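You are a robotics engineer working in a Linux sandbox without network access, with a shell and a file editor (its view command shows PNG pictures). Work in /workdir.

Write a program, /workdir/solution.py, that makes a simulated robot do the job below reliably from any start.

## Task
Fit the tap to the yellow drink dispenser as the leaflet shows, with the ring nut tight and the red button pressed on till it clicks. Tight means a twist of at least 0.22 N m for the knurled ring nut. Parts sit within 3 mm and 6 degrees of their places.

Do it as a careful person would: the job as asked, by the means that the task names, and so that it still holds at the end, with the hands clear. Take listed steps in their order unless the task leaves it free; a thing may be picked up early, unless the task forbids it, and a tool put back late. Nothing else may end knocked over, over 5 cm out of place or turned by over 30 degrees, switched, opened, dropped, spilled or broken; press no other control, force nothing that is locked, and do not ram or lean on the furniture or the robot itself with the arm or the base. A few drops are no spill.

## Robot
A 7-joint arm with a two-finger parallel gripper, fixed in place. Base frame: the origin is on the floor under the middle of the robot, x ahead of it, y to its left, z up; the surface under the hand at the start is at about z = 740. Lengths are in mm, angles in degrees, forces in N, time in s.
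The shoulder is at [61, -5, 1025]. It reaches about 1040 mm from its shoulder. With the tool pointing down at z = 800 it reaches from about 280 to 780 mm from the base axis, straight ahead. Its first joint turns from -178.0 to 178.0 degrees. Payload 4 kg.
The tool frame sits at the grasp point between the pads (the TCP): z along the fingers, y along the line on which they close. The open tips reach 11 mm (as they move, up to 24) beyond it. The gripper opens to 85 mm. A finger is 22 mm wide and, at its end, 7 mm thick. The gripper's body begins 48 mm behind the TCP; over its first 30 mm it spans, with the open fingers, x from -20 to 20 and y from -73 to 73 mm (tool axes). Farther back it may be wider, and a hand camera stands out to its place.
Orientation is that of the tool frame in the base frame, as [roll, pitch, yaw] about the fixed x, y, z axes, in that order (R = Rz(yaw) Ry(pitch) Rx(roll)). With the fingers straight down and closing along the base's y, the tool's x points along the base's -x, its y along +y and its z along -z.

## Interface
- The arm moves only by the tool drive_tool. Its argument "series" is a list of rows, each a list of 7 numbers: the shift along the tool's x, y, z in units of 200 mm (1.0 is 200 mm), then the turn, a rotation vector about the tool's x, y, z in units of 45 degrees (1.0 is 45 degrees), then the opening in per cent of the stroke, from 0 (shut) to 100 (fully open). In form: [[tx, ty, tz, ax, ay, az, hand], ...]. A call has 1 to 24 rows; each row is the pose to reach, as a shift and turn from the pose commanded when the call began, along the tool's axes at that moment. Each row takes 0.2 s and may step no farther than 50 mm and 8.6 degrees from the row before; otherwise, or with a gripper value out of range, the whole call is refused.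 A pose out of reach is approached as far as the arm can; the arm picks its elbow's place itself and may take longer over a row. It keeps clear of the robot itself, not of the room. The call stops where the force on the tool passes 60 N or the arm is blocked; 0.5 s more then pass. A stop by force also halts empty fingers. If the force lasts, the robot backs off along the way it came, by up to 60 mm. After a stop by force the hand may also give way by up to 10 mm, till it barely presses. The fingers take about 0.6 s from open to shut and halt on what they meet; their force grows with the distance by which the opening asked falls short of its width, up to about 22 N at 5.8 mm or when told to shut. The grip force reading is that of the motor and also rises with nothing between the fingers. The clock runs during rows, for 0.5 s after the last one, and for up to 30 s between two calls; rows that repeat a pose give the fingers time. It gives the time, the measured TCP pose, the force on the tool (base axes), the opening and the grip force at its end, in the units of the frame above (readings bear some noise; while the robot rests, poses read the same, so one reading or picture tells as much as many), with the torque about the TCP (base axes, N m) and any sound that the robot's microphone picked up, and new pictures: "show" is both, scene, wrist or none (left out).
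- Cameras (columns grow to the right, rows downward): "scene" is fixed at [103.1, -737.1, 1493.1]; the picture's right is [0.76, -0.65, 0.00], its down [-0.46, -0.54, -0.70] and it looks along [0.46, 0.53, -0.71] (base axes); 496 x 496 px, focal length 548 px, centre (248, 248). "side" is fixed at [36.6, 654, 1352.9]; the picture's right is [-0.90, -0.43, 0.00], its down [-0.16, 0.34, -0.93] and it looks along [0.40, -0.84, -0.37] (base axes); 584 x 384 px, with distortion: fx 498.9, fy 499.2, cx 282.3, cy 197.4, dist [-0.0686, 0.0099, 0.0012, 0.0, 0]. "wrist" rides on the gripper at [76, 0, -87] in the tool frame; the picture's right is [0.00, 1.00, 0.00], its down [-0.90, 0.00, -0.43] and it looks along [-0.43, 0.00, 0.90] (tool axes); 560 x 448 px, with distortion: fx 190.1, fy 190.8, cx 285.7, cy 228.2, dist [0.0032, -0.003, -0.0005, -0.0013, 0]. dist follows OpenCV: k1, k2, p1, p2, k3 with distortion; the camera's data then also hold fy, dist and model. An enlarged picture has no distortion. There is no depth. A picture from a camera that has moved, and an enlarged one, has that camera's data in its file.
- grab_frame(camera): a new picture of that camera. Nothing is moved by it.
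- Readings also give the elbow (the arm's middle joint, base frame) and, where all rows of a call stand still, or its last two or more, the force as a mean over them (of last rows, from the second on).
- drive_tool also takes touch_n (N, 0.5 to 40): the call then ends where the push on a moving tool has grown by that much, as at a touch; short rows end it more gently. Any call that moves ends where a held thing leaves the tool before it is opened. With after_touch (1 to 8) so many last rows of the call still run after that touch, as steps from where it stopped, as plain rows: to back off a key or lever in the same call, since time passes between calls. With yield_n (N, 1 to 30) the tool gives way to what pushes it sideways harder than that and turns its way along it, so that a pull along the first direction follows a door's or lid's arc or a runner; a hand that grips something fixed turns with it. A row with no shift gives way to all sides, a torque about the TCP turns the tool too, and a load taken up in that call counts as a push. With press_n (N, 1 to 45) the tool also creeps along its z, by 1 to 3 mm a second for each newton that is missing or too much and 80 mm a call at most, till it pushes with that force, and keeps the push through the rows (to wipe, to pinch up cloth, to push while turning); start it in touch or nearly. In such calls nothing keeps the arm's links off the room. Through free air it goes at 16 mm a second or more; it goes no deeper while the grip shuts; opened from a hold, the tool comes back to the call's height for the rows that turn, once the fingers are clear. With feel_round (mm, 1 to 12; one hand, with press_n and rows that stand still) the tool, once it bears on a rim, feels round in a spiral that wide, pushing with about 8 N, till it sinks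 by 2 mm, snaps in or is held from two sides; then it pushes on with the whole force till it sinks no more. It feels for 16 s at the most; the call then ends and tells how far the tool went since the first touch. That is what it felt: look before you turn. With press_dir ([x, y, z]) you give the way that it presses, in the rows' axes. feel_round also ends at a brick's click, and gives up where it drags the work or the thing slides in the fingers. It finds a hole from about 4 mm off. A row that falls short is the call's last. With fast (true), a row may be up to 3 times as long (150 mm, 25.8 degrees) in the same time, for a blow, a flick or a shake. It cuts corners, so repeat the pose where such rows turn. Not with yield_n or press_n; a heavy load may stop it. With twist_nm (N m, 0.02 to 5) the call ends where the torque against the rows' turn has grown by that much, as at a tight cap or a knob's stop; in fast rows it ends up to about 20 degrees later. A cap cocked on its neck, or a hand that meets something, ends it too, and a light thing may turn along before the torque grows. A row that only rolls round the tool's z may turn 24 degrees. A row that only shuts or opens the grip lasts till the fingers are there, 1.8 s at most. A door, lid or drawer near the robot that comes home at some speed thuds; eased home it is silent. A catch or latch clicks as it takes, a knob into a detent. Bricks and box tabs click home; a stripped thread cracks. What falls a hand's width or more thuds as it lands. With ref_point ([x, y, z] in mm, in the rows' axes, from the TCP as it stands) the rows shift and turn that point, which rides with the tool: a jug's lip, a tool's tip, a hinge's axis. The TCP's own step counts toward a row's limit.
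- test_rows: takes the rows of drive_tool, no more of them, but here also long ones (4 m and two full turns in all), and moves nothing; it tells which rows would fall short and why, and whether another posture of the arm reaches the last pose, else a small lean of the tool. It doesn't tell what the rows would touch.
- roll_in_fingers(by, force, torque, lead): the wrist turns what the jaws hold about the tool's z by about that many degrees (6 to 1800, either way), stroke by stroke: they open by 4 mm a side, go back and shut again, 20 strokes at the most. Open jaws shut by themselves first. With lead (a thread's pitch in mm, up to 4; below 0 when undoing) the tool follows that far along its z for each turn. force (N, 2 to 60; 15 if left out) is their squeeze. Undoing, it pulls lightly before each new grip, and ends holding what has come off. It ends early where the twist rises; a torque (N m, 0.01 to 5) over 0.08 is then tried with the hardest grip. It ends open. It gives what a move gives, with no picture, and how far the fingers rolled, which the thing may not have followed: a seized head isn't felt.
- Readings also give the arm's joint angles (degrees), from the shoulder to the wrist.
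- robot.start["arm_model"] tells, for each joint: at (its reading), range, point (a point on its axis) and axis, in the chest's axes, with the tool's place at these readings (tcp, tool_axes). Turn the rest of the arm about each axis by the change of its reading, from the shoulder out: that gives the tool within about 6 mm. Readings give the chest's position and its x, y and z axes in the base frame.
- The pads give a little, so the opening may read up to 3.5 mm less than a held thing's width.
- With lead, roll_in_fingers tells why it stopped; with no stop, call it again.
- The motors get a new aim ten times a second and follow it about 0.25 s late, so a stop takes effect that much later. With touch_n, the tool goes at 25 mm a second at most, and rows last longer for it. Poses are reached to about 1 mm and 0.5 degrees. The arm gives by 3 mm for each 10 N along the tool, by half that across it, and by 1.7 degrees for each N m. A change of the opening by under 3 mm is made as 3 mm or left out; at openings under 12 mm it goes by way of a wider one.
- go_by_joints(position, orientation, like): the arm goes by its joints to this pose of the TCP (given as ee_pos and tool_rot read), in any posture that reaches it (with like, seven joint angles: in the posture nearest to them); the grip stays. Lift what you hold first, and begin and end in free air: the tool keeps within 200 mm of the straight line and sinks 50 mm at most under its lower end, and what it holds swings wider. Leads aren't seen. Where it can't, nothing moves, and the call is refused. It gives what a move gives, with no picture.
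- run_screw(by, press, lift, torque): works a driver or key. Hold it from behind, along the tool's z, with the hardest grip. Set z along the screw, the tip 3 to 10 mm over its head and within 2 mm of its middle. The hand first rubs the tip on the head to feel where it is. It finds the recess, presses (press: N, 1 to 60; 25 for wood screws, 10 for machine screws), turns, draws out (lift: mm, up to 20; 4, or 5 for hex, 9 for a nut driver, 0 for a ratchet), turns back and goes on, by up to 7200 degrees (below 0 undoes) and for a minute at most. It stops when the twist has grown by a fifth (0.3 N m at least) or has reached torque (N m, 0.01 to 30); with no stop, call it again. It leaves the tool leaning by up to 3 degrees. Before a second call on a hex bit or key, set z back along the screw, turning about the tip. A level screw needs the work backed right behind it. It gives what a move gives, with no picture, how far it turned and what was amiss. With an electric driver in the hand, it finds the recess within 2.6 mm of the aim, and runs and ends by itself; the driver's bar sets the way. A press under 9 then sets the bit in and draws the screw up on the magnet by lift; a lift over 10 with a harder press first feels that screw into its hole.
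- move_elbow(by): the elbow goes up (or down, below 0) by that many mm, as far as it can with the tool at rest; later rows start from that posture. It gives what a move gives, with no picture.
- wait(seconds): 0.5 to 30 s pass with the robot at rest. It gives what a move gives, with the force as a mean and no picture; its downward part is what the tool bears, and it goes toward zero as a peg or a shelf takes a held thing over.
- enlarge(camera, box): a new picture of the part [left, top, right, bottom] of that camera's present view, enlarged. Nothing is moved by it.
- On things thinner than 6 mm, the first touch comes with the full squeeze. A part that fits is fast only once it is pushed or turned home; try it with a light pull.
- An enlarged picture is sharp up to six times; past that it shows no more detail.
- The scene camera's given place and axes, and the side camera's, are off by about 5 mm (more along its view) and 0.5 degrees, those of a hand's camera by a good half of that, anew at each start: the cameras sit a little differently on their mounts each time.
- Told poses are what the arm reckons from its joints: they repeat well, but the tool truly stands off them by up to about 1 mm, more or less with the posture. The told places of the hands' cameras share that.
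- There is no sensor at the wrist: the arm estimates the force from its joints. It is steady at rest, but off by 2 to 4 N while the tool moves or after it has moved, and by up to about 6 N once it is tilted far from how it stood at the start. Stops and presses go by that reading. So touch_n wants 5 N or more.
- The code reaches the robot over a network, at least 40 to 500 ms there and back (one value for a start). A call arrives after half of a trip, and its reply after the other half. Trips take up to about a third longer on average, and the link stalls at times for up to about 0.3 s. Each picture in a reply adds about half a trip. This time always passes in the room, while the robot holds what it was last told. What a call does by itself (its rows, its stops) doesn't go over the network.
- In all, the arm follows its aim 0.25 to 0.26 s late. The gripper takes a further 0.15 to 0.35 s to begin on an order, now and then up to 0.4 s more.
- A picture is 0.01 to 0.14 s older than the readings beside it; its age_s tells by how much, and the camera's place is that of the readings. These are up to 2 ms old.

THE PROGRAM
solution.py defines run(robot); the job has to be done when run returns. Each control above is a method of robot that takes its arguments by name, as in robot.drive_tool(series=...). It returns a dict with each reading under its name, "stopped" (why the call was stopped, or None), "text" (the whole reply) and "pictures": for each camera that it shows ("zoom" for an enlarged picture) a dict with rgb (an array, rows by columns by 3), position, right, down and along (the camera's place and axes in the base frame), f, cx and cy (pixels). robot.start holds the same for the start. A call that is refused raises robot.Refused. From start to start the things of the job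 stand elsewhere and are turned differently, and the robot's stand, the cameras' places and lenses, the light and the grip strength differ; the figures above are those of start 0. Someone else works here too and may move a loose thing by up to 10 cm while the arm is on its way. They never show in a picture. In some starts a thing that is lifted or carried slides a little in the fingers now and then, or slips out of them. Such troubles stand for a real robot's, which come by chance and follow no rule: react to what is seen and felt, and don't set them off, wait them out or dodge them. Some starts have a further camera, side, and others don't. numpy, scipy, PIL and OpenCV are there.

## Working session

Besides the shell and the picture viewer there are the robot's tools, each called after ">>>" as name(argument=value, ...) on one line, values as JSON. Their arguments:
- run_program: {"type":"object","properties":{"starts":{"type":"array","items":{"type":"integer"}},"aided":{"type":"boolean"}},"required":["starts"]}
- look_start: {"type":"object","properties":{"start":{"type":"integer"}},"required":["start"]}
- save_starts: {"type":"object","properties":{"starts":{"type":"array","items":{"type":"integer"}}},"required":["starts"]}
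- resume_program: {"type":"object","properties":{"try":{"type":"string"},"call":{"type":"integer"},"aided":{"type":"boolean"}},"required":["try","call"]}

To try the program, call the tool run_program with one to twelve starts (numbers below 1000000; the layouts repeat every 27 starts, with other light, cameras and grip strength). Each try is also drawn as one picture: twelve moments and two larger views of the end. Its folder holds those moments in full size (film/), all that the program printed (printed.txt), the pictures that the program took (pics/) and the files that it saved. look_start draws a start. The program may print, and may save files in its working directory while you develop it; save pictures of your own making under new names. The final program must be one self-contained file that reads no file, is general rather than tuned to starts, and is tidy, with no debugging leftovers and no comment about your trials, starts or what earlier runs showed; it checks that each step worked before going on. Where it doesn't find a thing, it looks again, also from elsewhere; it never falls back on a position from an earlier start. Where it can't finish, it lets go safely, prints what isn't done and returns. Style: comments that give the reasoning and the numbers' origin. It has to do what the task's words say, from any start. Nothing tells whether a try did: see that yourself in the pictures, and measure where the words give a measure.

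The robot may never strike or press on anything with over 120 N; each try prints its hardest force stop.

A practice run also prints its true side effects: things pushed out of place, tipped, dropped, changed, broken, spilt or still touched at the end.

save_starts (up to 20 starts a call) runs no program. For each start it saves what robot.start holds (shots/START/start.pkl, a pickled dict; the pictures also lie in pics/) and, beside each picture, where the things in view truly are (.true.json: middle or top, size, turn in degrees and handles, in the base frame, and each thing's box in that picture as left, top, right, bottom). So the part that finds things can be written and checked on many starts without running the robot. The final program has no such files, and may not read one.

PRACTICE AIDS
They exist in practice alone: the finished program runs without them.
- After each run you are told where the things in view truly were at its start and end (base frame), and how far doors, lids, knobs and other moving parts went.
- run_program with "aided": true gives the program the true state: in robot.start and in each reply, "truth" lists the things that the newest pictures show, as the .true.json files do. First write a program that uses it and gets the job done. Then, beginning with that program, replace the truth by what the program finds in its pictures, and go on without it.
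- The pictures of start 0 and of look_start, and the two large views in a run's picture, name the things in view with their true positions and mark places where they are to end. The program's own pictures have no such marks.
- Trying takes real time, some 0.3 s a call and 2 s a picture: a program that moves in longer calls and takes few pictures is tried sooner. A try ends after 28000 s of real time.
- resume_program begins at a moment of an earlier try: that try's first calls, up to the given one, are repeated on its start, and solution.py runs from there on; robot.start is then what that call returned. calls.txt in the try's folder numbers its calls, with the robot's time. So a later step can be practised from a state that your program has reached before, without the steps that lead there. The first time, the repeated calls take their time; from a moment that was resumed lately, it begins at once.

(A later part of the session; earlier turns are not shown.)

```bash
cd /workdir; cat src/50_bench.py
```

```text
# ---------------------------------------------------------------------------------------------------- the bench

def yellowness(view):
    """About 0.42 on the dispenser's band, under 0.3 on wood and near 0.1 on white."""
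    r, g, b = np.moveaxis(cv2.GaussianBlur(view.rgb, (0, 0), 1.2), 2, 0)
    return (g - b) / (r + 15) * (r > g)


def yellow_middle(view, z):
    """The middle of the yellow band, taken to be at the height z, or None."""
    yellow = yellowness(view)
    points = view.at_height(np.argwhere(yellow > max(0.3, 0.75 * np.percentile(yellow, 99.7)))[:, ::-1], z)
    if len(points) < 100:
        return None
    # The leaflet's drawings are yellow too, but small.
    middle = np.median(points, axis=0)
    points = points[np.linalg.norm(points - middle, axis=1) < 140]
    return points.mean(0) if len(points) > 1500 * view.scale(middle) ** 2 else None


def band_side(view, top):
    """How much yellower the band is than the white round a stub at top, and the stub's pose that shows it."""
    band = np.array([(x, y, DECK) for x in range(BAND[0] + 5, BAND[1], 4) for y in (-52, -46, -40, 40, 46, 52)])
    white = np.array([(x, y, DECK) for x in range(BAND[1] + 2, 44, 4) for y in range(-52, 53, 8)])
    yellow = yellowness(view)
    poses = [(top, turn(Z * yaw)) for yaw in range(0, 360, 2)]
    return best_of([(view.sample(yellow, placed(p, band)).mean() - view.sample(yellow, placed(p, white)).mean(), p)
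                    for p in poses])


class Bench:
    """What is known of the table: the dispenser, the parts on it, and the loose things."""

    def __init__(self, arm):
        self.arm = arm
        self.top = 740 - FLOOR  # the stub's height; a guess until it has been touched
        self.stub = None  # the pose of its top, with x toward the ribs
        self.fitted = {}  # the height, from that top, of each part that is on
        self.loose = {}  # the pose of each loose thing
        self.upset = set()  # the parts that need not stand upright any more
        self.leads = []  # places where the part that is wanted only seemed to be
        self.white = np.ones(3)  # what the hand camera makes of white

    @property
    def safe(self):
        """A height at which the hand passes over the tap with the stem, the longest part, hanging from it."""
        return self.top + 88

    # The dispenser

    def tap_solids(self):
        return [*STUB.solids, *(s.moved(height) for part, height in self.fitted.items() for s in part.shape.solids)]

    def tap_points(self):
        return placed(self.stub, Shape(*self.tap_solids()).points)

    def find_dispenser(self):
        """Find the yellow band, first with the scene camera and else from above, then the stub next to it."""
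        arm = self.arm
        seen = yellow_middle(View(arm.robot.grab_frame(camera='scene')['pictures']['scene']), self.top - 80)
        spots = [arm.shoulder * [1, 1, 0] + 520 * level(azimuth) for azimuth in (-45, 0, 45, -90, 90)]
        tap = Shape(*(solid for solid in self.tap_solids() if solid.axes[2, 2] == 1))  # no nozzle
        for spot in ([] if seen is None else [seen]) + spots:
            spot[2] = self.top + DECK
            arm.unfold(arm.above(spot, self.top + 180))
            band = yellow_middle(arm.look(spot, 900), spot[2])
            if band is None:
                continue
            arm.move(arm.above(band, self.top + 180))
            view = arm.look(band, 440)
            found = []
            for score, (place, _) in sweep(view, tap, np.eye(3), self.top, band, 160, count=8):
                contrast, pose = band_side(view, place)
                found.append((score + 2 * contrast, pose))
            for _, self.stub in sorted(found, key=lambda f: -f[0])[:2]:
                if self.measure_stub(arm.look(self.stub[0], 130), within=10):
                    return
        raise Trouble('the dispenser is not to be seen')

    def measure_stub(self, view, within=6):
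        """Bring the stub's pose up to date from this view. False if it isn't near where it was."""
        tap = Shape(*self.tap_solids())
        # The fitted parts help to find the stub, but they have play on it, so the stub alone is measured.
        bare = tap if STEM_PART in self.fitted else Shape(tap.solids[0], hidden_by=tap.solids[1:])
        score, pose = best_of([fit([view], bare, start, (X, Y), blurs=(0.3, 0.13))
                               for _, start in sweep(view, tap, self.stub[1], self.top, self.stub[0], within)])
        if score < 0.4:
            return False
        # The band's edge is square to the ribs and much longer than they are, so it tells the heading best.
        edge = np.array([(BAND[1], y, DECK) for y in np.arange(-46, 47)])
        edge = edge[view.sees(placed(pose, edge))]
        outline, blur = (edge, np.tile(Y, (len(edge), 1))), max(0.7, 0.4 * view.scale(pose[0]))
        turned = max([(pose[0], turn(Z * angle) @ pose[1]) for angle in np.arange(-25, 25, 0.25)],
                     key=lambda p: view.agreement(outline, p, blur, sharp=True))
        self.stub = turned if view.agreement(outline, turned, blur) > 0.4 else pose
        return True

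    def on_stub(self, views, part):
        """The pose of a part that all these views show on the stub, home or not, or None."""
        found = []
        for height in np.arange(part.seat, part.entry + 3, 4):
            shape = Shape(*part.core.solids, hidden_by=[solid.moved(-height) for solid in self.tap_solids()])
            _, pose = fit(views, shape, raised(self.stub, height), (X, Y, Z * 2), blurs=(1.0, 0.5, 0.25))
            if np.linalg.norm((pose[0] - self.stub[0])[:2]) < 2.5 and abs(pose[0][2] - self.top - height) < 3:
                found.append((min(view.agreement(shape.outline(pose, view, 1), pose, 0.25 * view.scale(pose[0]))
                                  for view in views), pose))
        score, pose = best_of(found)
        self.scores = found  # DEV
        if score > 0.5:  # 0.65 to 0.9 if it is there, and under 0.4 if not
            return self.aim_nozzle(views[-1], pose) if part is SPOUT_PART else pose
        return None

    def stub_pixel(self, view, within, rough=False):
        """Where a view shows the bare stub's top, or None. If rough, its distance may be off by 10 mm."""
        place, axes = self.stub
        _, start = best_of([found for off in ((-7, 0, 7) if rough else (0,))
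                            for found in sweep(view, STUB, axes, self.top + off, place, within)])
        if not start:
            return None
        score, pose = fit([view], STUB, start, free_shifts(view, place) if rough else (X, Y), blurs=(0.3, 0.13))
        return view.project(pose[0]) if score > 0.35 else None

    def calibrate(self):
        """Find how the hand camera truly sits: from every side it must show the stub in one and the same place.

        False if it doesn't, as when the dispenser is moved meanwhile."""
        arm = self.arm
        azimuth = heading(self.stub[0] - arm.shoulder)
        arm.opening = 60
        arm.move((self.stub[0] + Z * 45, pointing_down(azimuth)))
        view = arm.look(self.stub[0] - Z * 15, 110)
        pixel = self.stub_pixel(view, 14, rough=True)
        if pixel is None:
            return False
        place = view.at_height(pixel, self.top)
        # Pictures can't tell a low camera from a high stub, so the shut fingers feel its height.
        arm.grip(0)
        touched = arm.feel((place + Z * 10, arm.aim[1]))
        top = arm.pose[0][2] - tip(0)
        arm.move((place + Z * 42, arm.aim[1]))
        arm.grip(60)
        if not touched:
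            return False
        self.top = place[2] = top
        self.stub = place, self.stub[1]
        views = []
        # Twist of the hand, and the stub's place from the TCP: where parts are held, where the stub is
        # measured later, and far off, which tells a turn of the camera from a shift.
        for twist, ahead, below in ((0, 0, 42), (120, 0, 42), (60, 62, 48), (0, 40, 170), (-60, 62, 48), (-120, 0, 42)):
            axes = pointing_down(azimuth + twist)
            arm.move((place - axes @ (ahead, 0, below), axes))
            views.append(arm.look(place - Z * 15, 90))
        for within in (14, 2, 1):
            sights = [(view, self.stub_pixel(view, within, rough=within > 2)) for view in views]
            sights = [sight for sight in sights if sight[1] is not None]
            if len(sights) < 4:
                return False

            def misses(unknowns):
                point = np.array([*unknowns[6:], top])
                for view in views:
                    view.remount(unknowns[:6])
                # Sights agree to about 0.15 mm; the mount is told to about 3 mm and 0.3 degrees.
                return np.concatenate([(view.project(point) - pixel) / view.scale(point) / 0.15 for view, pixel in sights]
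                                      + [unknowns[:3] / 3, unknowns[3:6] / 0.3])

            best = least_squares(misses, np.r_[arm.mount, self.stub[0][:2]], loss='soft_l1', f_scale=2).x
            worst = np.abs(misses(best)).max()
            self.stub = np.array([*best[6:], top]), self.stub[1]
        if len(sights) < 5 or worst > 6:
            return False
        arm.mount = best[:6]
        deck = np.array([(x, y, DECK) for x in range(-24, 40, 4) for y in (-36, -30, 30, 36)])
        colours = np.vstack([view.sample(view.rgb, placed(self.stub, deck)) for view in views])
        colours = colours[colours.max(1) <= min(245, np.median(colours.max(1)))]  # glare has no colour
        self.white = np.median(colours / colours[:, 1:2], axis=0) if len(colours) else self.white
        return self.measure_stub(arm.look(self.stub[0] - Z * 20, 130), within=2)

    # The loose things

    def obstacles(self, but):
        """Points on all that is known to stand on the table, but one part."""
        return np.vstack([placed(self.stub, box_skin(box)) for box in DISPENSER] + [self.tap_points()[::4]]
                         + [placed(pose, part.shape.points[::4]) for part, pose in self.loose.items() if part is not but])

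    def board_points(self, view, point):
        """Points on the wooden board near this point."""
        grid = np.array([(point[0] + x, point[1] + y, self.top + FLOOR + BOARD)
                         for x in range(-45, 46, 3) for y in range(-45, 46, 3)])
        grid = grid[view.sees(grid)]
        r, g, b = (view.sample(cv2.blur(view.rgb, (5, 5)), grid) / self.white).T
        return grid[(r > 1.3 * b) & (r < 1.6 * g)]

    def on_deck(self, point):
        return point[2] > self.top + DECK - 30

    def levels(self, point):
        """The heights of what a part near this point may rest on: the dispenser, or the table and the board."""
        return self.top + np.array([DECK] if self.on_deck(point) else [FLOOR, FLOOR + BOARD])

    def look_down(self, point, span):
        """A view round a point, without what the dispenser and its tap hide there."""
        boxes = [box for box in DISPENSER if self.top + box[1, 2] > self.levels(point)[0] + 5]
        return self.arm.look(point, span, [placed(self.stub, corners(box)) for box in boxes] + [self.tap_points()])

    def tint(self, colour, view):
        """The name of a colour. The exposure changes from view to view, so darkness is judged within the view."""
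        r, g, b = colour / self.white
        if r > 1.6 * g:
            return 'red'
        if b > 1.45 * r:
            return 'blue'
        if g < 0.55 * np.median(view.rgb[..., 1][view.free > 0]):
            return 'black'
        return 'wood' if r > 1.25 * b else 'plain'

    def aim_nozzle(self, view, pose):
        """A spout's pose, turned about its axis till the nozzle is blue and the strips beside it are not.

        Edges alone would be misled by the stripe of glare along the nozzle."""
        def blueness(points):
            r, _, b = (view.sample(view.rgb, points) / self.white + 5).T
            return np.mean(np.where(view.sees(points), np.clip(np.log(b / r), 0, 0.5), 0.25))

        def match(turned):
            line = placed(turned, np.array([(x, 0, 10) for x in range(26, 44)]))
            aside = unit(np.cross(turned[1][:, 0], line[9] - view.eye))
            inside, outside = (np.vstack([line + aside * y, line - aside * y]) for y in (5, 8.5))
            return 2 * blueness(inside) - blueness(outside)

        return max([(pose[0], pose[1] @ turn(Z * spin)) for spin in range(0, 360, 2)], key=match)

    def candidates(self, view, part, tilt, near, within, but):
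        """Rough poses, the likeliest first, where a part at this tilt shows its outline and its colour."""
        found = []
        # Neighbouring attitudes are 12 degrees apart, which is 4 mm at a part's end; the blur bridges that.
        count = max(1, round(30 * np.sin(np.radians(tilt))))
        for yaw in np.arange(count) * 360 / count:
            axes = turn(Z * yaw) @ turn(Y * tilt)
            z = self.levels(near).mean() - (part.core.points @ axes[2]).min()
            found += sweep(view, part.core, axes, z, near - axes @ part.core.middle, within, 5, 0.6 if count > 1 else 0.4)
        # Seen from above, the holes of other parts pass for the colourless ones.
        others = [*but] + [other.middle(pose) for other, pose in self.loose.items()
                           if 'plain' in part.tints and other not in (part, STEM_PART, HOLDER_PART)]
        for score, pose in sorted(found, key=lambda f: -f[0])[:60]:
            pixel, scale = view.project(part.middle(pose)), view.scale(pose[0])
            if (score > 0.25 and all(np.linalg.norm(pixel - view.project(other)) > 14 * scale for other in others)
                    and view.sees(placed(pose, part.core.points)).mean() > 0.75
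                    and self.tint(part.core.colour(pose, view), view) in part.tints):
                yield self.aim_nozzle(view, pose) if part is SPOUT_PART else pose

    def rest(self, views, part, pose, z):
        """The best (score, pose) of a part that is seen near this pose, keeps its tilt, and rests at the height z."""
        ray = part.middle(pose) - views[0].eye
        start = pose[0] + ray * (z - part.foot(pose)) / ray[2], pose[1]
        turns = [Z * 2.5] * bool(part is SPOUT_PART or abs(pose[1][2, 2]) < 0.999)
        return fit(views, part.shape, start, (X, Y), turns, blurs=(1.0, 0.5, 0.25, 0.13))

    def prop(self, views, part, pose):
        """The best (score, pose) of a part that is seen near this pose and may lean on something."""
        score, pose = fit(views, part.shape, pose, (X, Y, Z * 2), [pose[1][:, k] * 4 for k in (0, 1)], (1.0, 0.5, 0.25))
        if part.reversible and pose[1][2, 2] < 0:
            pose = part.turned_over(pose)
        if part is not SPOUT_PART:
            pose = pose[0], turn(Z * heading(pose[1][:, 2])) @ turn(Y * between(pose[1][:, 2], Z))  # with a level y
        return score - 0.05, pose  # with more freedom anything fits a little better

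    def spot(self, views, part, point, within=np.inf, but=()):
        """The pose of a part in views round this point, or None. It takes two views to tell how far a part leans."""
        found, levels = [], self.levels(point)[-1:] if part is HOLDER_PART else self.levels(point)
        for tilt in (0,) + part.falls * (part in self.upset):
            score, pose = best_of([self.rest(views, part, pose, z) for view in views
                                   for pose in islice(self.candidates(view, part, tilt, point, within, but), 3)
                                   for z in levels])
            found.append((score - 0.02 * (tilt > 0), pose))
            if pose and tilt and len(views) > 1:
                found.append(self.prop(views, part, pose))
        score, pose = best_of(found)
        self.scores = found  # DEV
        return pose if score > part.likeness + 0.06 * (part not in self.upset) else None

    def follow(self, view, part):
        """The pose of a part in a close view, if it still lies as it did within 15 mm of where it was, or None."""
        pose = self.loose[part]
        score, pose = best_of([self.rest([view], part, start, part.foot(pose))
                               for _, start in sweep(view, part.core, pose[1], pose[0][2], pose[0], 15, count=2, blur=0.5)])
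        return pose if score > part.likeness else None

    def take_stock(self, view, point, but=None):
        """Note the loose things in a view round this point. One that isn't seen is still avoided where it was."""
        for part in (SPOUT_PART, BUTTON_PART, SEAL_PART, NUT_PART, HOLDER_PART, STEM_PART):
            if part in self.fitted or part is but:
                continue
            known = part.middle(self.loose[part]) if part in self.loose else None
            pose = self.spot([view], part, known, 15) if known is not None and view.sees(known[None])[0] else None
            pose = pose or self.spot([view], part, point)
            if pose:
                self.loose[part] = pose

    def look_over(self, point, aside=0, span=340):
        """A view round this point. It is aslant, since from straight above the lamp glares on the parts and the stem
        is a mere disc, and it is from the side away from what would hide things, or aside from that."""
        arm = self.arm
        hider = self.stub[0] if self.on_deck(point) else placed(self.stub, -85 * X)
        away = wrap(heading(point - hider) - heading(point - arm.shoulder))
        arm.opening = 85
        arm.travel(arm.above(point, self.safe + 12, np.clip(away, -110, 110) + aside, back=-70), self.safe)
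        return self.look_down(point, span)

    def spots(self):
        """Points whose views together cover the table within reach."""
        arm = self.arm
        azimuth = heading(self.stub[0] - arm.shoulder)
        return [arm.shoulder * [1, 1, 0] + radius * level(azimuth + np.degrees(along / radius)) + Z * (self.top + FLOOR)
                for radius in (450, 680) for along in range(-570, 571, 190)]

    def survey(self):
        """Look over the table, outward from what has been found, until every part has been seen."""
        spots = self.spots()
        while spots and any(part not in self.loose for part in PARTS):
            middle = np.mean([self.stub[0]] + [pose[0] for pose in self.loose.values()], axis=0)
            spot = spots.pop(np.argmin([np.linalg.norm(spot - middle) for spot in spots]))
            self.take_stock(self.look_over(spot), spot)

    def confirm(self, part, pose):
        """Measure a part that seems to be at this pose from two sides, and note it. False if it isn't there.

        A drawing on the leaflet, or a chance likeness, doesn't fit both views at once."""
        point = part.middle(pose)
        views = [self.look_over(point, aside, 150) for aside in range(-45, 46, 45 if part in self.upset else 90)]
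        found = self.spot([v for v in views if v.sees(placed(pose, part.core.points)).mean() > 0.5], part, point, 25)
        if found:
            # The nut looks the same either way up, so which way it lies is kept from what was known.
            inverted = part is NUT_PART and between(found[1][:, 2], pose[1][:, 2]) > 120
            # Whatever else was noted in this very place was a mistake.
            self.loose = {p: at for p, at in self.loose.items() if np.linalg.norm(p.middle(at) - part.middle(found)) > 15}
            self.loose[part] = part.turned_over(found) if inverted else found
        return bool(found)

    def search(self, part, near):
        """Make sure of a part's place. If it isn't where it was, look for it outward from there or from this point."""
        known = self.loose.pop(part, None)
        if known and self.confirm(part, known):
            return
        near = part.middle(known) if known else near
        self.upset.add(part)
        deck = placed(self.stub, np.array([(-30, -30, DECK), (-30, 30, DECK)]))  # the tap hides a strip from each side
        below = np.array([*near[:2], self.top + FLOOR])
        spots = sorted([*deck, below, *self.spots()], key=lambda spot: np.linalg.norm(spot - near))
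        for aside in (0, 40):
            for spot in spots:
                view = self.look_over(spot, aside)
                for _ in range(3):
                    pose = self.spot([view], part, spot, but=self.leads)
                    if not pose:
                        break
                    if self.confirm(part, pose):
                        return
                    self.leads.append(part.middle(pose))
            self.leads = []
        raise Trouble(f'the {part.name} is not to be seen')
```

```bash
cd /workdir; cat src/60_job.py
```

```text
# ---------------------------------------------------------------------------------------------------- the job

class Job:
    HOVER = 55  # the fingertips stay this far over their goal for the last look; the stem stands 48 high at most
    DRAG = 40  # a part that is in a tight spot is drawn this far, which makes room for a finger and to spare
    LEAN = 56  # the hand leans this far at most; its body then passes 20 mm over the table

    def __init__(self, robot):
        self.arm = Arm(robot)
        self.bench = Bench(self.arm)
        self.part = PARTS[0]  # the part whose turn it is
        self.held = None  # its pose in the tool frame, while it is in the fingers
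        self.sightings = 0  # how many measurements that pose rests on
        self.last = None  # where it was last known to be
        self.grasps = []  # the grasps that have been tried on it
        self.misses = 0  # how often in a row it could not be taken
        self.torques = [0.05] * 3  # the readings while the nut is turned; their offset is about this at most
        self.vacated = []  # places where parts stood, and where one can be stood again

    def get_ready(self):
        for _ in range(5):
            self.bench.find_dispenser()
            if self.bench.calibrate():
                return self.bench.survey()
        raise Trouble('the stub cannot be measured')

    def rise(self, height=None):
        arm = self.arm
        height = height or self.bench.safe
        for _ in range(3):  # a part that drops out halts the move
            if arm.aim[0][2] > height - 1 or arm.shift(Z * (height - arm.aim[0][2])):
                break

    def lower(self, goal, short):
        """Go down gently till something bears the part. True if that is less than short over the goal."""
        for force in (7, 10, 10):  # a ring that rubs on the thread stops the hand early, and so may a false reading
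            self.arm.feel(raised(goal, -1.5), force)
            if self.arm.pose[0][2] < goal[0][2] + short:
                return True
            if not self.holds():
                break
        return False

    # Choosing how to hold a part

    def pads_on(self, pose, axes):
        """The pose of a tool with these axes that gets most of its pads on the part, or None if that is too little."""
        part, up = self.part, pose[1][:, 2]
        facing = -axes[:, 2] @ up
        height = np.mean(part.band) + facing * np.ptp(part.band) / 2
        point = pose[0] + up * height  # on the part's axis; it has to come well between the pads
        across = np.arange(-9, 9.1, 0.5)  # its distances from the middle of the pads, which are 22 mm wide

        def room(normal, clear):
            """How far the fingertips may pass that point before a corner is lower than it by clear."""
            return (clear - 11 * abs(axes[:, 0] @ normal) - across * (axes[:, 0] @ normal)) / -(axes[:, 2] @ normal)

        # They stay 1.2 mm over what the part rests on, and over what will be under it on the dispenser.
        depth = np.minimum(12, room(Z, point[2] - part.foot(pose) - 1.2 - (part.width / 2 + 13.5) * abs(axes[2, 1])))
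        if facing > 0.9:
            depth = np.minimum(depth, room(up, height - part.hold))
        merit = 1 / (1 / np.maximum(depth, 0.01) + 1 / (11 - np.abs(across)))
        k = np.argmax(merit)
        return (point - axes @ (across[k], 0, tip(part.width) - depth[k]), axes) if merit[k] > 1.4 else None

    def gap(self, pose, opening, points, floor):
        """How far the hand stays from these points, and its body, by 8 mm more, from the height floor."""
        body = np.vstack([corners(box) for box in hand_boxes(opening)[4:]])
        return min(box_gap(pose, hand_boxes(opening), points), placed(pose, body)[:, 2].min() - floor - 8)

    def neighbours(self, pose, board=()):
        """Points on what the hand may meet round a part at this pose."""
        points = np.vstack([self.bench.obstacles(but=self.part), *board])
        near = np.linalg.norm((points - pose[0])[:, :2], axis=1) < 330  # the leaning wrist reaches this far
        return points[near & (points[:, 2] > self.part.foot(pose) + 2)]

    def ranked_grasps(self, pose, points, pitches, present=None):
        """Grasps across the part's axis, pitched about the line on which the fingers close; the best comes first."""
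        arm, part, options = self.arm, self.part, []

        def like(grasp, other, degrees):
            return np.linalg.norm(other[0] - grasp[0]) < 20 and np.linalg.norm(turn_from(other[1], grasp[1])) < degrees

        for spin in np.arange(0, 360, 7.5):
            # The spout is taken across its nozzle; beyond 24 degrees from that a pad would meet it.
            askew = abs(wrap(2 * spin)) / 2 if part is SPOUT_PART else 0
            for pitch in pitches if askew < 24 else ():
                axes = pose[1] @ pointing_down(spin) @ turn(Y * pitch)
                lean, roll = between(axes[:, 2], -Z), abs(between(axes[:, 1], Z) - 90)
                grasp = self.pads_on(pose, axes) if lean <= self.LEAN and roll < 25 else None
                if not grasp or not arm.comes_down_to(grasp, self.bench.safe):
                    continue
                gap = self.gap(grasp, part.width + 12, points, part.foot(pose))
                # Costs are in degrees of lean, now or when the part is upright.
                cost = max(lean, min(abs(pitch), 60)) + roll + askew / 4 - 3 * min(gap, 10)
                # The leaflet stands beyond the parts, so the camera is best kept to one side.
                cost += abs(abs(arm.polar(grasp)[3]) - 90) / 30
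                # The present grasp is kept if it is nearly as good, and one that came to nothing is avoided.
                cost += 15 * sum(like(grasp, other, 20) for other in self.grasps)
                cost -= 6 * bool(present and like(grasp, present, 4.5))
                if gap > 0.5:
                    options.append((cost, grasp))
        return [grasp for _, grasp in sorted(options, key=lambda option: option[0])]

    def choose_grasp(self, pose, board=(), present=None):
        """The grasp that keeps best clear of the neighbours, or None. If the part can't be fitted from any, it is
        one from which it can be stood up, or else laid down where there is more room."""
        points = self.neighbours(pose, board)
        for grasp in self.ranked_grasps(pose, points, range(-25, 26, 5), present):
            # With a margin, since it will sit a little differently in the fingers.
            if all(self.placement(joined(inverse(grasp), (pose[0], pose[1] @ turn(Z * off)))) for off in (-5, 5)):
                return grasp
        grasps = self.ranked_grasps(pose, points, range(-180, 180, 5), present)
        for tilt in self.rests():
            for grasp in grasps:
                if self.parking(joined(inverse(grasp), pose), tilt):
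                    return grasp
        return None

    def rests(self):
        """The tilts at which the part can be set down, the most useful first."""
        return (0, 180, 90) if self.part.reversible else (0, 90, 180)

    def parking(self, held, tilt):
        """The tool's pose that sets the part, held in this way, on a free place at this tilt, or None."""
        arm, part, options = self.arm, self.part, []
        pitch = heading([-held[1][2, 2], held[1][0, 2]])
        lean = min(wrap(pitch + tilt), wrap(pitch - tilt), key=abs)
        for place in self.vacated if abs(lean) <= self.LEAN + 5 else ():
            points = self.neighbours((place, np.eye(3)))
            room = np.linalg.norm((points - place)[:, :2], axis=1).min(initial=99) - np.abs(part.shape.points[:, :2]).max()
            for twist in range(-150, 151, 15):
                axes = pointing_down(heading(place - arm.shoulder) + twist) @ turn(Y * lean)
                pose = joined((np.zeros(3), axes), held)
                tips = corners(hand_boxes(part.width)[0]) @ axes[2]  # they may come down before the part does
                goal = place - np.array([*part.middle(pose)[:2], min(part.foot(pose), tips.min())]), axes
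                if arm.comes_down_to(goal, self.bench.safe):
                    gap = min(room, self.gap(goal, part.width + 12, points, place[2]))
                    # Round the base the hand has most freedom to lean, for this move and for the next.
                    if gap > 2:
                        options.append((min(gap, 20) - abs(abs(twist) - 90) / 6 - arm.polar(goal)[1] / 20, goal))
        for _, goal in sorted(options, key=lambda option: -option[0]):
            pose = joined(goal, held)
            # On its side it must lie so that it can be stood up next, with some lean to spare.
            if tilt != 90 or any(self.parking(joined(inverse(grasp), pose), 0)
                                 for grasp in self.ranked_grasps(pose, self.neighbours(pose), (-45, 45))[:5]):
                return goal
        return None

    def choose_drag(self, pose, board=()):
        """The two ends of a stroke by the shut fingertips on the part's top that makes most room round it, or None."""
        arm, part, options = self.arm, self.part, []
        points, middle = self.neighbours(pose, board), part.middle(pose)
        top = np.array([*middle[:2], placed(pose, part.core.points)[:, 2].max()])
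        ways = []
        for angle in range(0, 360, 15):
            frame = middle, turn(Z * angle)
            skin = placed(inverse(frame), placed(pose, part.shape.points))
            box = np.array([skin.min(0), skin.max(0)])
            if box_gap(frame, [(box[0] * [0, 1, 1], box[1] + X * self.DRAG)], points) > -2:  # it may only brush things
                # The places where parts stood are away from the table's edge.
                astray = min(np.linalg.norm(middle + level(angle) * self.DRAG - place) for place in self.vacated)
                ways.append((min(box_gap(frame, [box + X * self.DRAG], points), 25) - astray / 10, level(angle)))
        for twist, lean in product(range(-150, 151, 15), range(-48, 49, 12)):
            axes = pointing_down(heading(top - arm.shoulder) + twist) @ turn(Y * lean)
            start = top - axes @ (-11 * np.sign(lean), 0, tip(0)), axes  # leaning, the tips touch with their lower edge
            gap = self.gap(start, 0, points, part.foot(pose))
            for merit, way in ways if gap > 0 and arm.comes_down_to(start, self.bench.safe) else ():
                end = start[0] + way * self.DRAG, axes
                if arm.suits(end) and self.gap(end, 0, points, part.foot(pose)) > 0:
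                    options.append((merit + min(gap, 8) - abs(lean) / 6 - abs(abs(twist) - 90) / 60, (start, end)))
        return best_of(options)[1]

    def placement(self, held, near=None):
        """The tool's pose that seats the part, held in this way, or None. Its twist is nearest to near, or else
        such that the part hangs over the dispenser while the hand stands off, and has not far to fall."""
        arm, part, (top, axes) = self.arm, self.part, self.bench.stub
        if between(held[1][:, 2], -Z) > 30:
            return None
        near = wrap(heading(axes[:, 0]) - heading(top - arm.shoulder)) if near is None else near
        ribs = np.vstack([placed((top, axes), box_skin(box)) for box in RIBS])
        # Only the spout has a way round.
        poses = [joined((top + Z * part.seat, turn(Z * spin) @ axes), inverse(held))
                 for spin in ([0] if part is SPOUT_PART else range(0, 360, 10))]
        for pose in sorted(poses, key=lambda p: abs(arm.polar(p)[3] - near)):
            if (arm.suits(pose) and arm.suits(raised(pose, part.entry - part.seat + 5))
                    and box_gap(pose, hand_boxes(part.width + 8), ribs) > 1):
                return pose
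        return None

    # Taking a part and setting it down

    def hover(self, goal, opening):
        """Bring the hand over a pose. False if it meets something."""
        arm, safe = self.arm, self.bench.safe
        goal = raised(goal, self.HOVER)
        arm.opening = opening
        if np.linalg.norm(goal[0] - arm.aim[0]) > 12 or np.linalg.norm(turn_from(goal[1], arm.aim[1])) > 8:
            if not arm.travel(raised(goal, max(safe - goal[0][2], 0)), safe):
                return False
        return not arm.feel(goal, force=9, step=8) or not arm.feel(goal, force=9, step=4)

    def pick(self):
        """Find the loose part and take it. False if that has to be tried again."""
        bench, part = self.bench, self.part
        bench.search(part, self.last)
        pose = bench.loose[part]
        self.last, self.misses = part.middle(pose), self.misses + 1
        if not self.vacated or (pose[1][2, 2] > 0.999 and not bench.on_deck(pose[0])):
            self.vacated.append(np.array([*self.last[:2], part.foot(pose)]))
        grasp = self.choose_grasp(pose) if self.misses < 4 else None
        for _ in range(3):
            if not grasp:
                return self.drag(pose)
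            if not self.hover(grasp, part.width + 12):
                self.grasps.append(grasp)
                self.rise()
                bench.find_dispenser()
                return False
            # Things may have been moved while the hand was on its way: look round, then closely at the part.
            around = bench.look_down(self.last, 260)
            bench.take_stock(around, self.last, but=part)
            pose = bench.follow(bench.look_down(placed(pose, part.shape.middle), 100), part)
            if not pose:
                del bench.loose[part]
                self.grasps.append(grasp)
                if self.misses > 2:
                    bench.leads.append(self.last)
                    self.misses = 0
                return False
            bench.loose[part], before = pose, grasp
            board = bench.board_points(around, self.last)
            grasp = self.choose_grasp(pose, [board], before) or self.choose_grasp(pose, present=before)
            if grasp and np.linalg.norm(turn_from(before[1], grasp[1])) < 8:
                return self.take(pose, grasp)
        return False

    def drag(self, pose):
        """Draw a part that the fingers can't get round to where there is more room. It has to be found again then."""
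        arm, bench, part = self.arm, self.bench, self.part
        view = bench.look_over(self.last, span=260)
        bench.take_stock(view, self.last, but=part)
        ends = self.choose_drag(pose, [bench.board_points(view, self.last)]) or self.choose_drag(pose)
        if not ends:
            raise Trouble(f'the hand cannot get at the {part.name}')
        if self.hover(ends[0], 0) and arm.feel(raised(ends[0], -8)):
            # The pads take a better hold on it than the table does; 2 mm more press it with about 6 N.
            arm.shift(Z * -2)
            arm.feel(raised(ends[1], arm.aim[0][2] - ends[1][0][2]), force=15)
            self.last = self.last + (arm.pose[0] - ends[0][0]) * [1, 1, 0]
            arm.shift(Z * 15, step=8)
        self.misses = 0
        del bench.loose[part]
        return False

    def take(self, pose, grasp):
        """Go down from over a grasp, grip the part and lift it. False if it isn't properly in the fingers then."""
        arm, part = self.arm, self.part
        self.grasps.append(grasp)
        tips = placed(grasp, corners(hand_boxes(part.width)[0]))[:, 2].min()
        arm.settle(raised(grasp, placed(pose, part.shape.points)[:, 2].max() - tips + 2))
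        for _ in range(2):
            if not arm.feel(grasp) or arm.pose[0][2] < grasp[0][2] + 2:
                break
        else:
            return False
        for _ in range(6):  # rubber that gives can make the fingers halt early
            arm.grip(part.squeeze)
            if not arm.reply['stopped']:
                break
        if not self.gripping() or abs(arm.width - part.width) > 5:
            arm.grip(part.width + 12)
            return False
        self.held = joined(inverse(arm.pose), pose)
        self.held[0][1] -= part.middle(self.held)[1]  # the fingers centre it
        self.misses = 0
        self.sightings = 3  # the known height of what it stood on makes this worth several pictures
        self.bench.loose.pop(part, None)
        arm.shift(Z * 18, step=8)  # straight out of the holder, if it stands in that
        self.rise(arm.aim[0][2] + 35)
        return self.inspect()

    def gripping(self):
        """Empty fingers either shut fully or, if asked for the seal's opening, press on nothing."""
        return self.arm.width > 4 and self.arm.grip_force > 0.8

    def holds(self):
        """Whether the part is still in the fingers. They are given time to shut if it has just left them."""
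        if self.held:
            self.arm.grip(self.part.squeeze)
            if not self.gripping():
                self.held, self.last = None, self.arm.pose[0]
                self.bench.upset.add(self.part)
        return bool(self.held)

    def inspect(self):
        """Measure how the part sits in the fingers. False if it isn't to be seen there."""
        arm, part = self.arm, self.part
        if not self.gripping():
            return False
        view = arm.look(placed(joined(arm.pose, self.held), part.shape.middle), 110 if part is SPOUT_PART else 90)
        place, axes = known = joined(arm.pose, self.held)
        across = arm.pose[1][:, 1]
        # Rubber is flattened between the pads, which themselves give by 1.1 mm.
        squash = np.eye(3) - np.outer(across, across) * max(1 - (arm.width + 1.1) / part.width, 0) * (part.squeeze > 0)
        # The pads let it slide along them and pitch between them; a spout can also roll like a wheel.
        turns = [across * 4] + [axes[:, 2] * 2] * (part is SPOUT_PART)
        gripped, found = Z * np.mean(part.band), []
        for pitches, within in (((0, 7, -7), 8), ((0, 15, -15, 30, -30), 15)):
            for pitch in pitches if best_of(found)[0] < 0.6 else ():
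                pitched = squash @ turn(across * pitch) @ axes
                near = placed(known, gripped) - pitched @ gripped
                for _, start in sweep(view, part.core, pitched, near[2], near, within):
                    start = self.bench.aim_nozzle(view, start) if part is SPOUT_PART else start
                    score, pose = fit([view], part.shape, start, free_shifts(view, start[0]), turns)
                    # Other circles, its own or the stub's, fit fairly well too, so a large change has to fit better.
                    change = np.linalg.norm(placed(pose, gripped) - placed(known, gripped)) + between(pose[1][:, 2], axes[:, 2]) / 2
                    found.append((score - 0.008 * change, pose))
        score, pose = best_of(found)
        if score < 0.36:
            return False
        pose = pose[0], np.linalg.solve(squash, pose[1])
        # One picture gives the distance only to 1 or 2 mm and the pitch to 2 degrees. So long as the part
        # shows no sign of having slid, these are averaged with what was known.
        before, now = part.middle(known), part.middle(pose)
        ray, turned = unit(now - view.eye), turn_from(axes, pose[1])
        slid = np.linalg.norm(np.cross(now - before, ray)) > 1.2 or np.linalg.norm(turned) > 4
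        self.sightings = 1 if slid else self.sightings + 1
        axes = turn(turned / self.sightings) @ axes
        middle = now - ray * ((now - before) @ ray) * (1 - 1 / self.sightings)
        self.held = joined(inverse(arm.pose), (middle - axes @ part.core.middle, axes))
        return True

    def let_go(self):
        """Open the fingers and draw them up, off the part."""
        self.arm.grip(self.part.width + 8)
        self.held, self.last = None, self.arm.pose[0]
        self.arm.shift(Z * 40, step=12)

    def set_down(self):
        """Put the held part on a free place, upright if the hand can lean that far, to take it better."""
        arm, bench, part = self.arm, self.bench, self.part
        goal = next(filter(None, (self.parking(self.held, tilt) for tilt in self.rests())), None)
        if not goal:
            raise Trouble(f'there is no room to set the {part.name} down')
        arm.travel(raised(goal, bench.safe - goal[0][2]), bench.safe)
        if not self.holds():
            return
        arm.feel(raised(goal, 8), force=9, step=8)
        if self.holds():
            self.lower(goal, 2)
        if self.holds():
            bench.loose[part] = joined(arm.pose, self.held)
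            bench.upset.add(part)
            self.let_go()

    # Fitting a part

    def place(self):
        """Bring the held part down on the stub till it rests. False if it is lost or won't go on."""
        arm, bench, part = self.arm, self.bench, self.part
        lift, twist = part.entry - part.seat + 6, None

        def goal():
            return self.inspect() and self.placement(self.held, twist)

        seat = self.placement(self.held)
        for _ in range(4):
            if not seat:
                break
            twist = arm.polar(seat)[3]
            # Stand off, so that the part doesn't hide the stub. It is carried no higher than needed.
            aside = seat[0] + Z * (lift + 6) - 62 * unit(seat[1][:, 0] * [1, 1, 0]), seat[1]
            arrived = arm.travel(aside, aside[0][2] + 4)
            seat = goal()
            if not seat or not arrived:
                continue
            view = arm.look(bench.stub[0] - Z * 20, 130, [placed(joined(arm.pose, self.held), part.shape.points)])
            if not bench.measure_stub(view):
                self.rise()
                bench.find_dispenser()
                seat = self.placement(self.held)
                continue
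            seat = self.placement(self.held, twist)
            if seat:
                arm.settle(raised(seat, lift))
                seat = goal()
            if seat:
                arm.settle(raised(seat, lift - 3))
                arm.clicked = False
                # The nut stops where its thread begins, 4 mm up, and the button 1 mm up.
                rests = self.lower(seat, 6.5 if part is NUT_PART else 3)
                if not self.holds():
                    break
                if rests:
                    return True
                arm.move(raised(seat, lift), step=10)
                seat = self.placement(self.held)
        return False

    def on_stub(self):
        """The part's pose if it is on the stub, home or not, or else None.

        It has play there, which one view would take for height, so there is one from above and one aslant."""
        arm, bench, part = self.arm, self.bench, self.part
        twist = np.clip(arm.polar(arm.aim)[3], -140, 140)
        for twist in (twist, twist - np.copysign(100, twist)):
            over = bench.stub[0] + Z * 55, pointing_down(heading(bench.stub[0] - arm.shoulder) + twist)
            arm.travel(over, over[0][2])
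            arm.grip(70)
            views = [arm.look(bench.stub[0] - Z * 20, 130)]
            arm.shift(-70 * arm.aim[1][:, 0])
            views.append(arm.look(bench.stub[0] - Z * 20, 130))
            bench.fitted[part] = part.seat
            seen = bench.measure_stub(views[1])
            del bench.fitted[part]
            if not (seen or bench.measure_stub(views[1])):
                bench.find_dispenser()
                continue
            pose = bench.on_stub(views, part)
            if pose:
                return pose
        return None

    def within(self, pose, height):
        """Whether a part on the stub is less than this over its seat, and, if it is the spout, between the ribs."""
        return (bool(pose) and pose[0][2] < self.bench.top + self.part.seat + height
                and between(pose[1][:, 0], self.bench.stub[1][:, 0]) < 12)

    def tighten(self):
        """Screw the nut down. True once it has taken well over 0.22 N m."""
        arm, bench = self.arm, self.bench
        azimuth = heading(bench.stub[0] - arm.shoulder)
        wound = pointing_down(azimuth + 145)
        arm.opening = 48
        arm.travel((bench.stub[0] + Z * 35, wound), bench.top + 50)
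        # The fingertips go to the nut's lower half, 8 mm over the spout's nozzle.
        if arm.feel((bench.stub[0] + Z * 3.5, wound), force=9):
            return False
        for _ in range(7):  # it runs free for about three turns, and a stroke is 290 degrees
            if not arm.move((bench.stub[0] + Z * 3.5, wound)):
                return False
            if not bench.measure_stub(arm.look(bench.stub[0] - Z * 20, 130), within=4):
                return False
            arm.settle((bench.stub[0] + Z * 3.5, wound))
            arm.grip(0)
            if abs(arm.width - 35) > 3:
                arm.grip(48)
                return False
            if self.stroke(azimuth):
                return True
        return False

    def stroke(self, azimuth):
        """Turn the gripped nut as far as the wrist goes, and let go. True if it became tight on the way."""
        arm = self.arm
        # The dispenser turns along on the table at 0.25 N m; pressed down by 10 N it bears about 0.4.
        pressed = self.bench.stub[0] - Z * 2.5
        arm.move((pressed, pointing_down(azimuth + 145)))
        # The torque shows in its reading and in the hand's lag, 1.7 degrees for each N m. Each scatters by
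        # 0.08 N m and has an offset, so their mean is compared with what it was while the nut ran free.
        rises, twist, tight = [0], 145, False
        while twist > -145 and not tight:
            # From free to tight takes about 20 degrees, so the steps are short at any sign of a rise.
            twist -= 4 if len(rises) == 1 or rises[-1] > 0.12 or sum(rises[-4:]) / 4 > 0.09 else 16
            axes = pointing_down(azimuth + twist)
            if not arm.move((pressed, axes)):
                break
            torque = (arm.reply['ft_torque'][2] + turn_from(axes, arm.pose[1])[2] / 1.7) / 2
            rises.append(torque - np.median(self.torques))
            self.torques.append(torque)
            # A weak grip climbs over the knurls, which are 30 degrees apart. The torque then peaks at 0.3 or more,
            # and the nut keeps that peak, while the mean stays lower.
            tight = any(sum(rises[-steps:]) / steps > least for steps, least in ((3, 0.3), (6, 0.23), (10, 0.16)))
        arm.move((pressed + Z * 5, arm.pose[1]))
        arm.grip(48)
        return tight

    def press_button(self):
        """Press on the button with the shut fingertips, harder each time, till it has clicked."""
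        arm, bench = self.arm, self.bench
        top = bench.stub[0] + Z * (BUTTON_PART.seat + 23 + tip(0))
        over = top + Z * 8, arm.aim[1]
        arm.move(raised(over, 14))
        arm.grip(0)
        for force in (15, 22, 32):
            arm.settle(over)
            arm.feel(raised(over, -12 - force), force=force, step=1.5)  # the arm gives 0.8 mm for each newton
            arm.move(over, step=10)
            if arm.clicked:
                break
        return arm.clicked

    def drive_home(self):
        """Tighten the nut or press the button that rests on the stub. True if that worked and it is at its seat."""
        self.bench.fitted[self.part] = self.part.seat + 2
        done = self.tighten() if self.part is NUT_PART else self.press_button()
        del self.bench.fitted[self.part]
        return done and self.within(self.on_stub(), 3)

    def retake(self, pose):
        """Take a part that sits wrongly on the stub off it again."""
        grasp = self.choose_grasp(pose)
        return bool(grasp) and self.hover(grasp, self.part.width + 12) and self.take(pose, grasp)

    def fit_part(self, part):
        """Whatever befalls the part, look where it is and take the next step from there."""
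        bench = self.bench
        self.part, self.grasps, self.misses, self.arm.clicked, bench.leads = part, [], 0, False, []
        self.last = self.vacated[-1] if self.vacated else bench.stub[0] + Z * FLOOR
        drives = 0
        for _ in range(24):  # turning a part over takes three or four of these steps
            near = part not in bench.loose and np.linalg.norm(self.last - bench.stub[0]) < 150
            pose = self.on_stub() if near else None
            # The nut looks the same either way up, but upside down it slides past the thread instead of resting on it.
            if part is NUT_PART and not drives and self.within(pose, 2):
                pose = part.turned_over(pose)
            if part in (NUT_PART, BUTTON_PART) and self.within(pose, 7):
                home, drives = self.drive_home(), drives + 1
            else:
                home = self.within(pose, 3)
                if not home and (self.retake(pose) if pose else self.pick()) and self.place():
                    self.let_go()
                elif self.holds():
                    self.set_down()
            if home:
                bench.fitted[part] = part.seat
                return
            if drives == 3:
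                break
        raise Trouble(f'the {part.name} will not go on')

    def withdraw(self):
        """Leave nothing in the fingers, and take the hand clear."""
        try:
            if self.holds():
                self.set_down()
        finally:
            self.rise(self.bench.safe + 40)


def run(robot):
    job = Job(robot)
    try:
        job.get_ready()
        for part in PARTS:
            job.fit_part(part)
        print('The tap is fitted.')
    except (Trouble, robot.Refused) as trouble:
        left = ', '.join(part.name for part in PARTS if part not in job.bench.fitted)
        print(f'Not finished: {trouble}. Still to be fitted: {left}.')
    try:
        job.withdraw()
    except (Trouble, robot.Refused) as trouble:
        print(f'The hand could not be cleared: {trouble}.')
```

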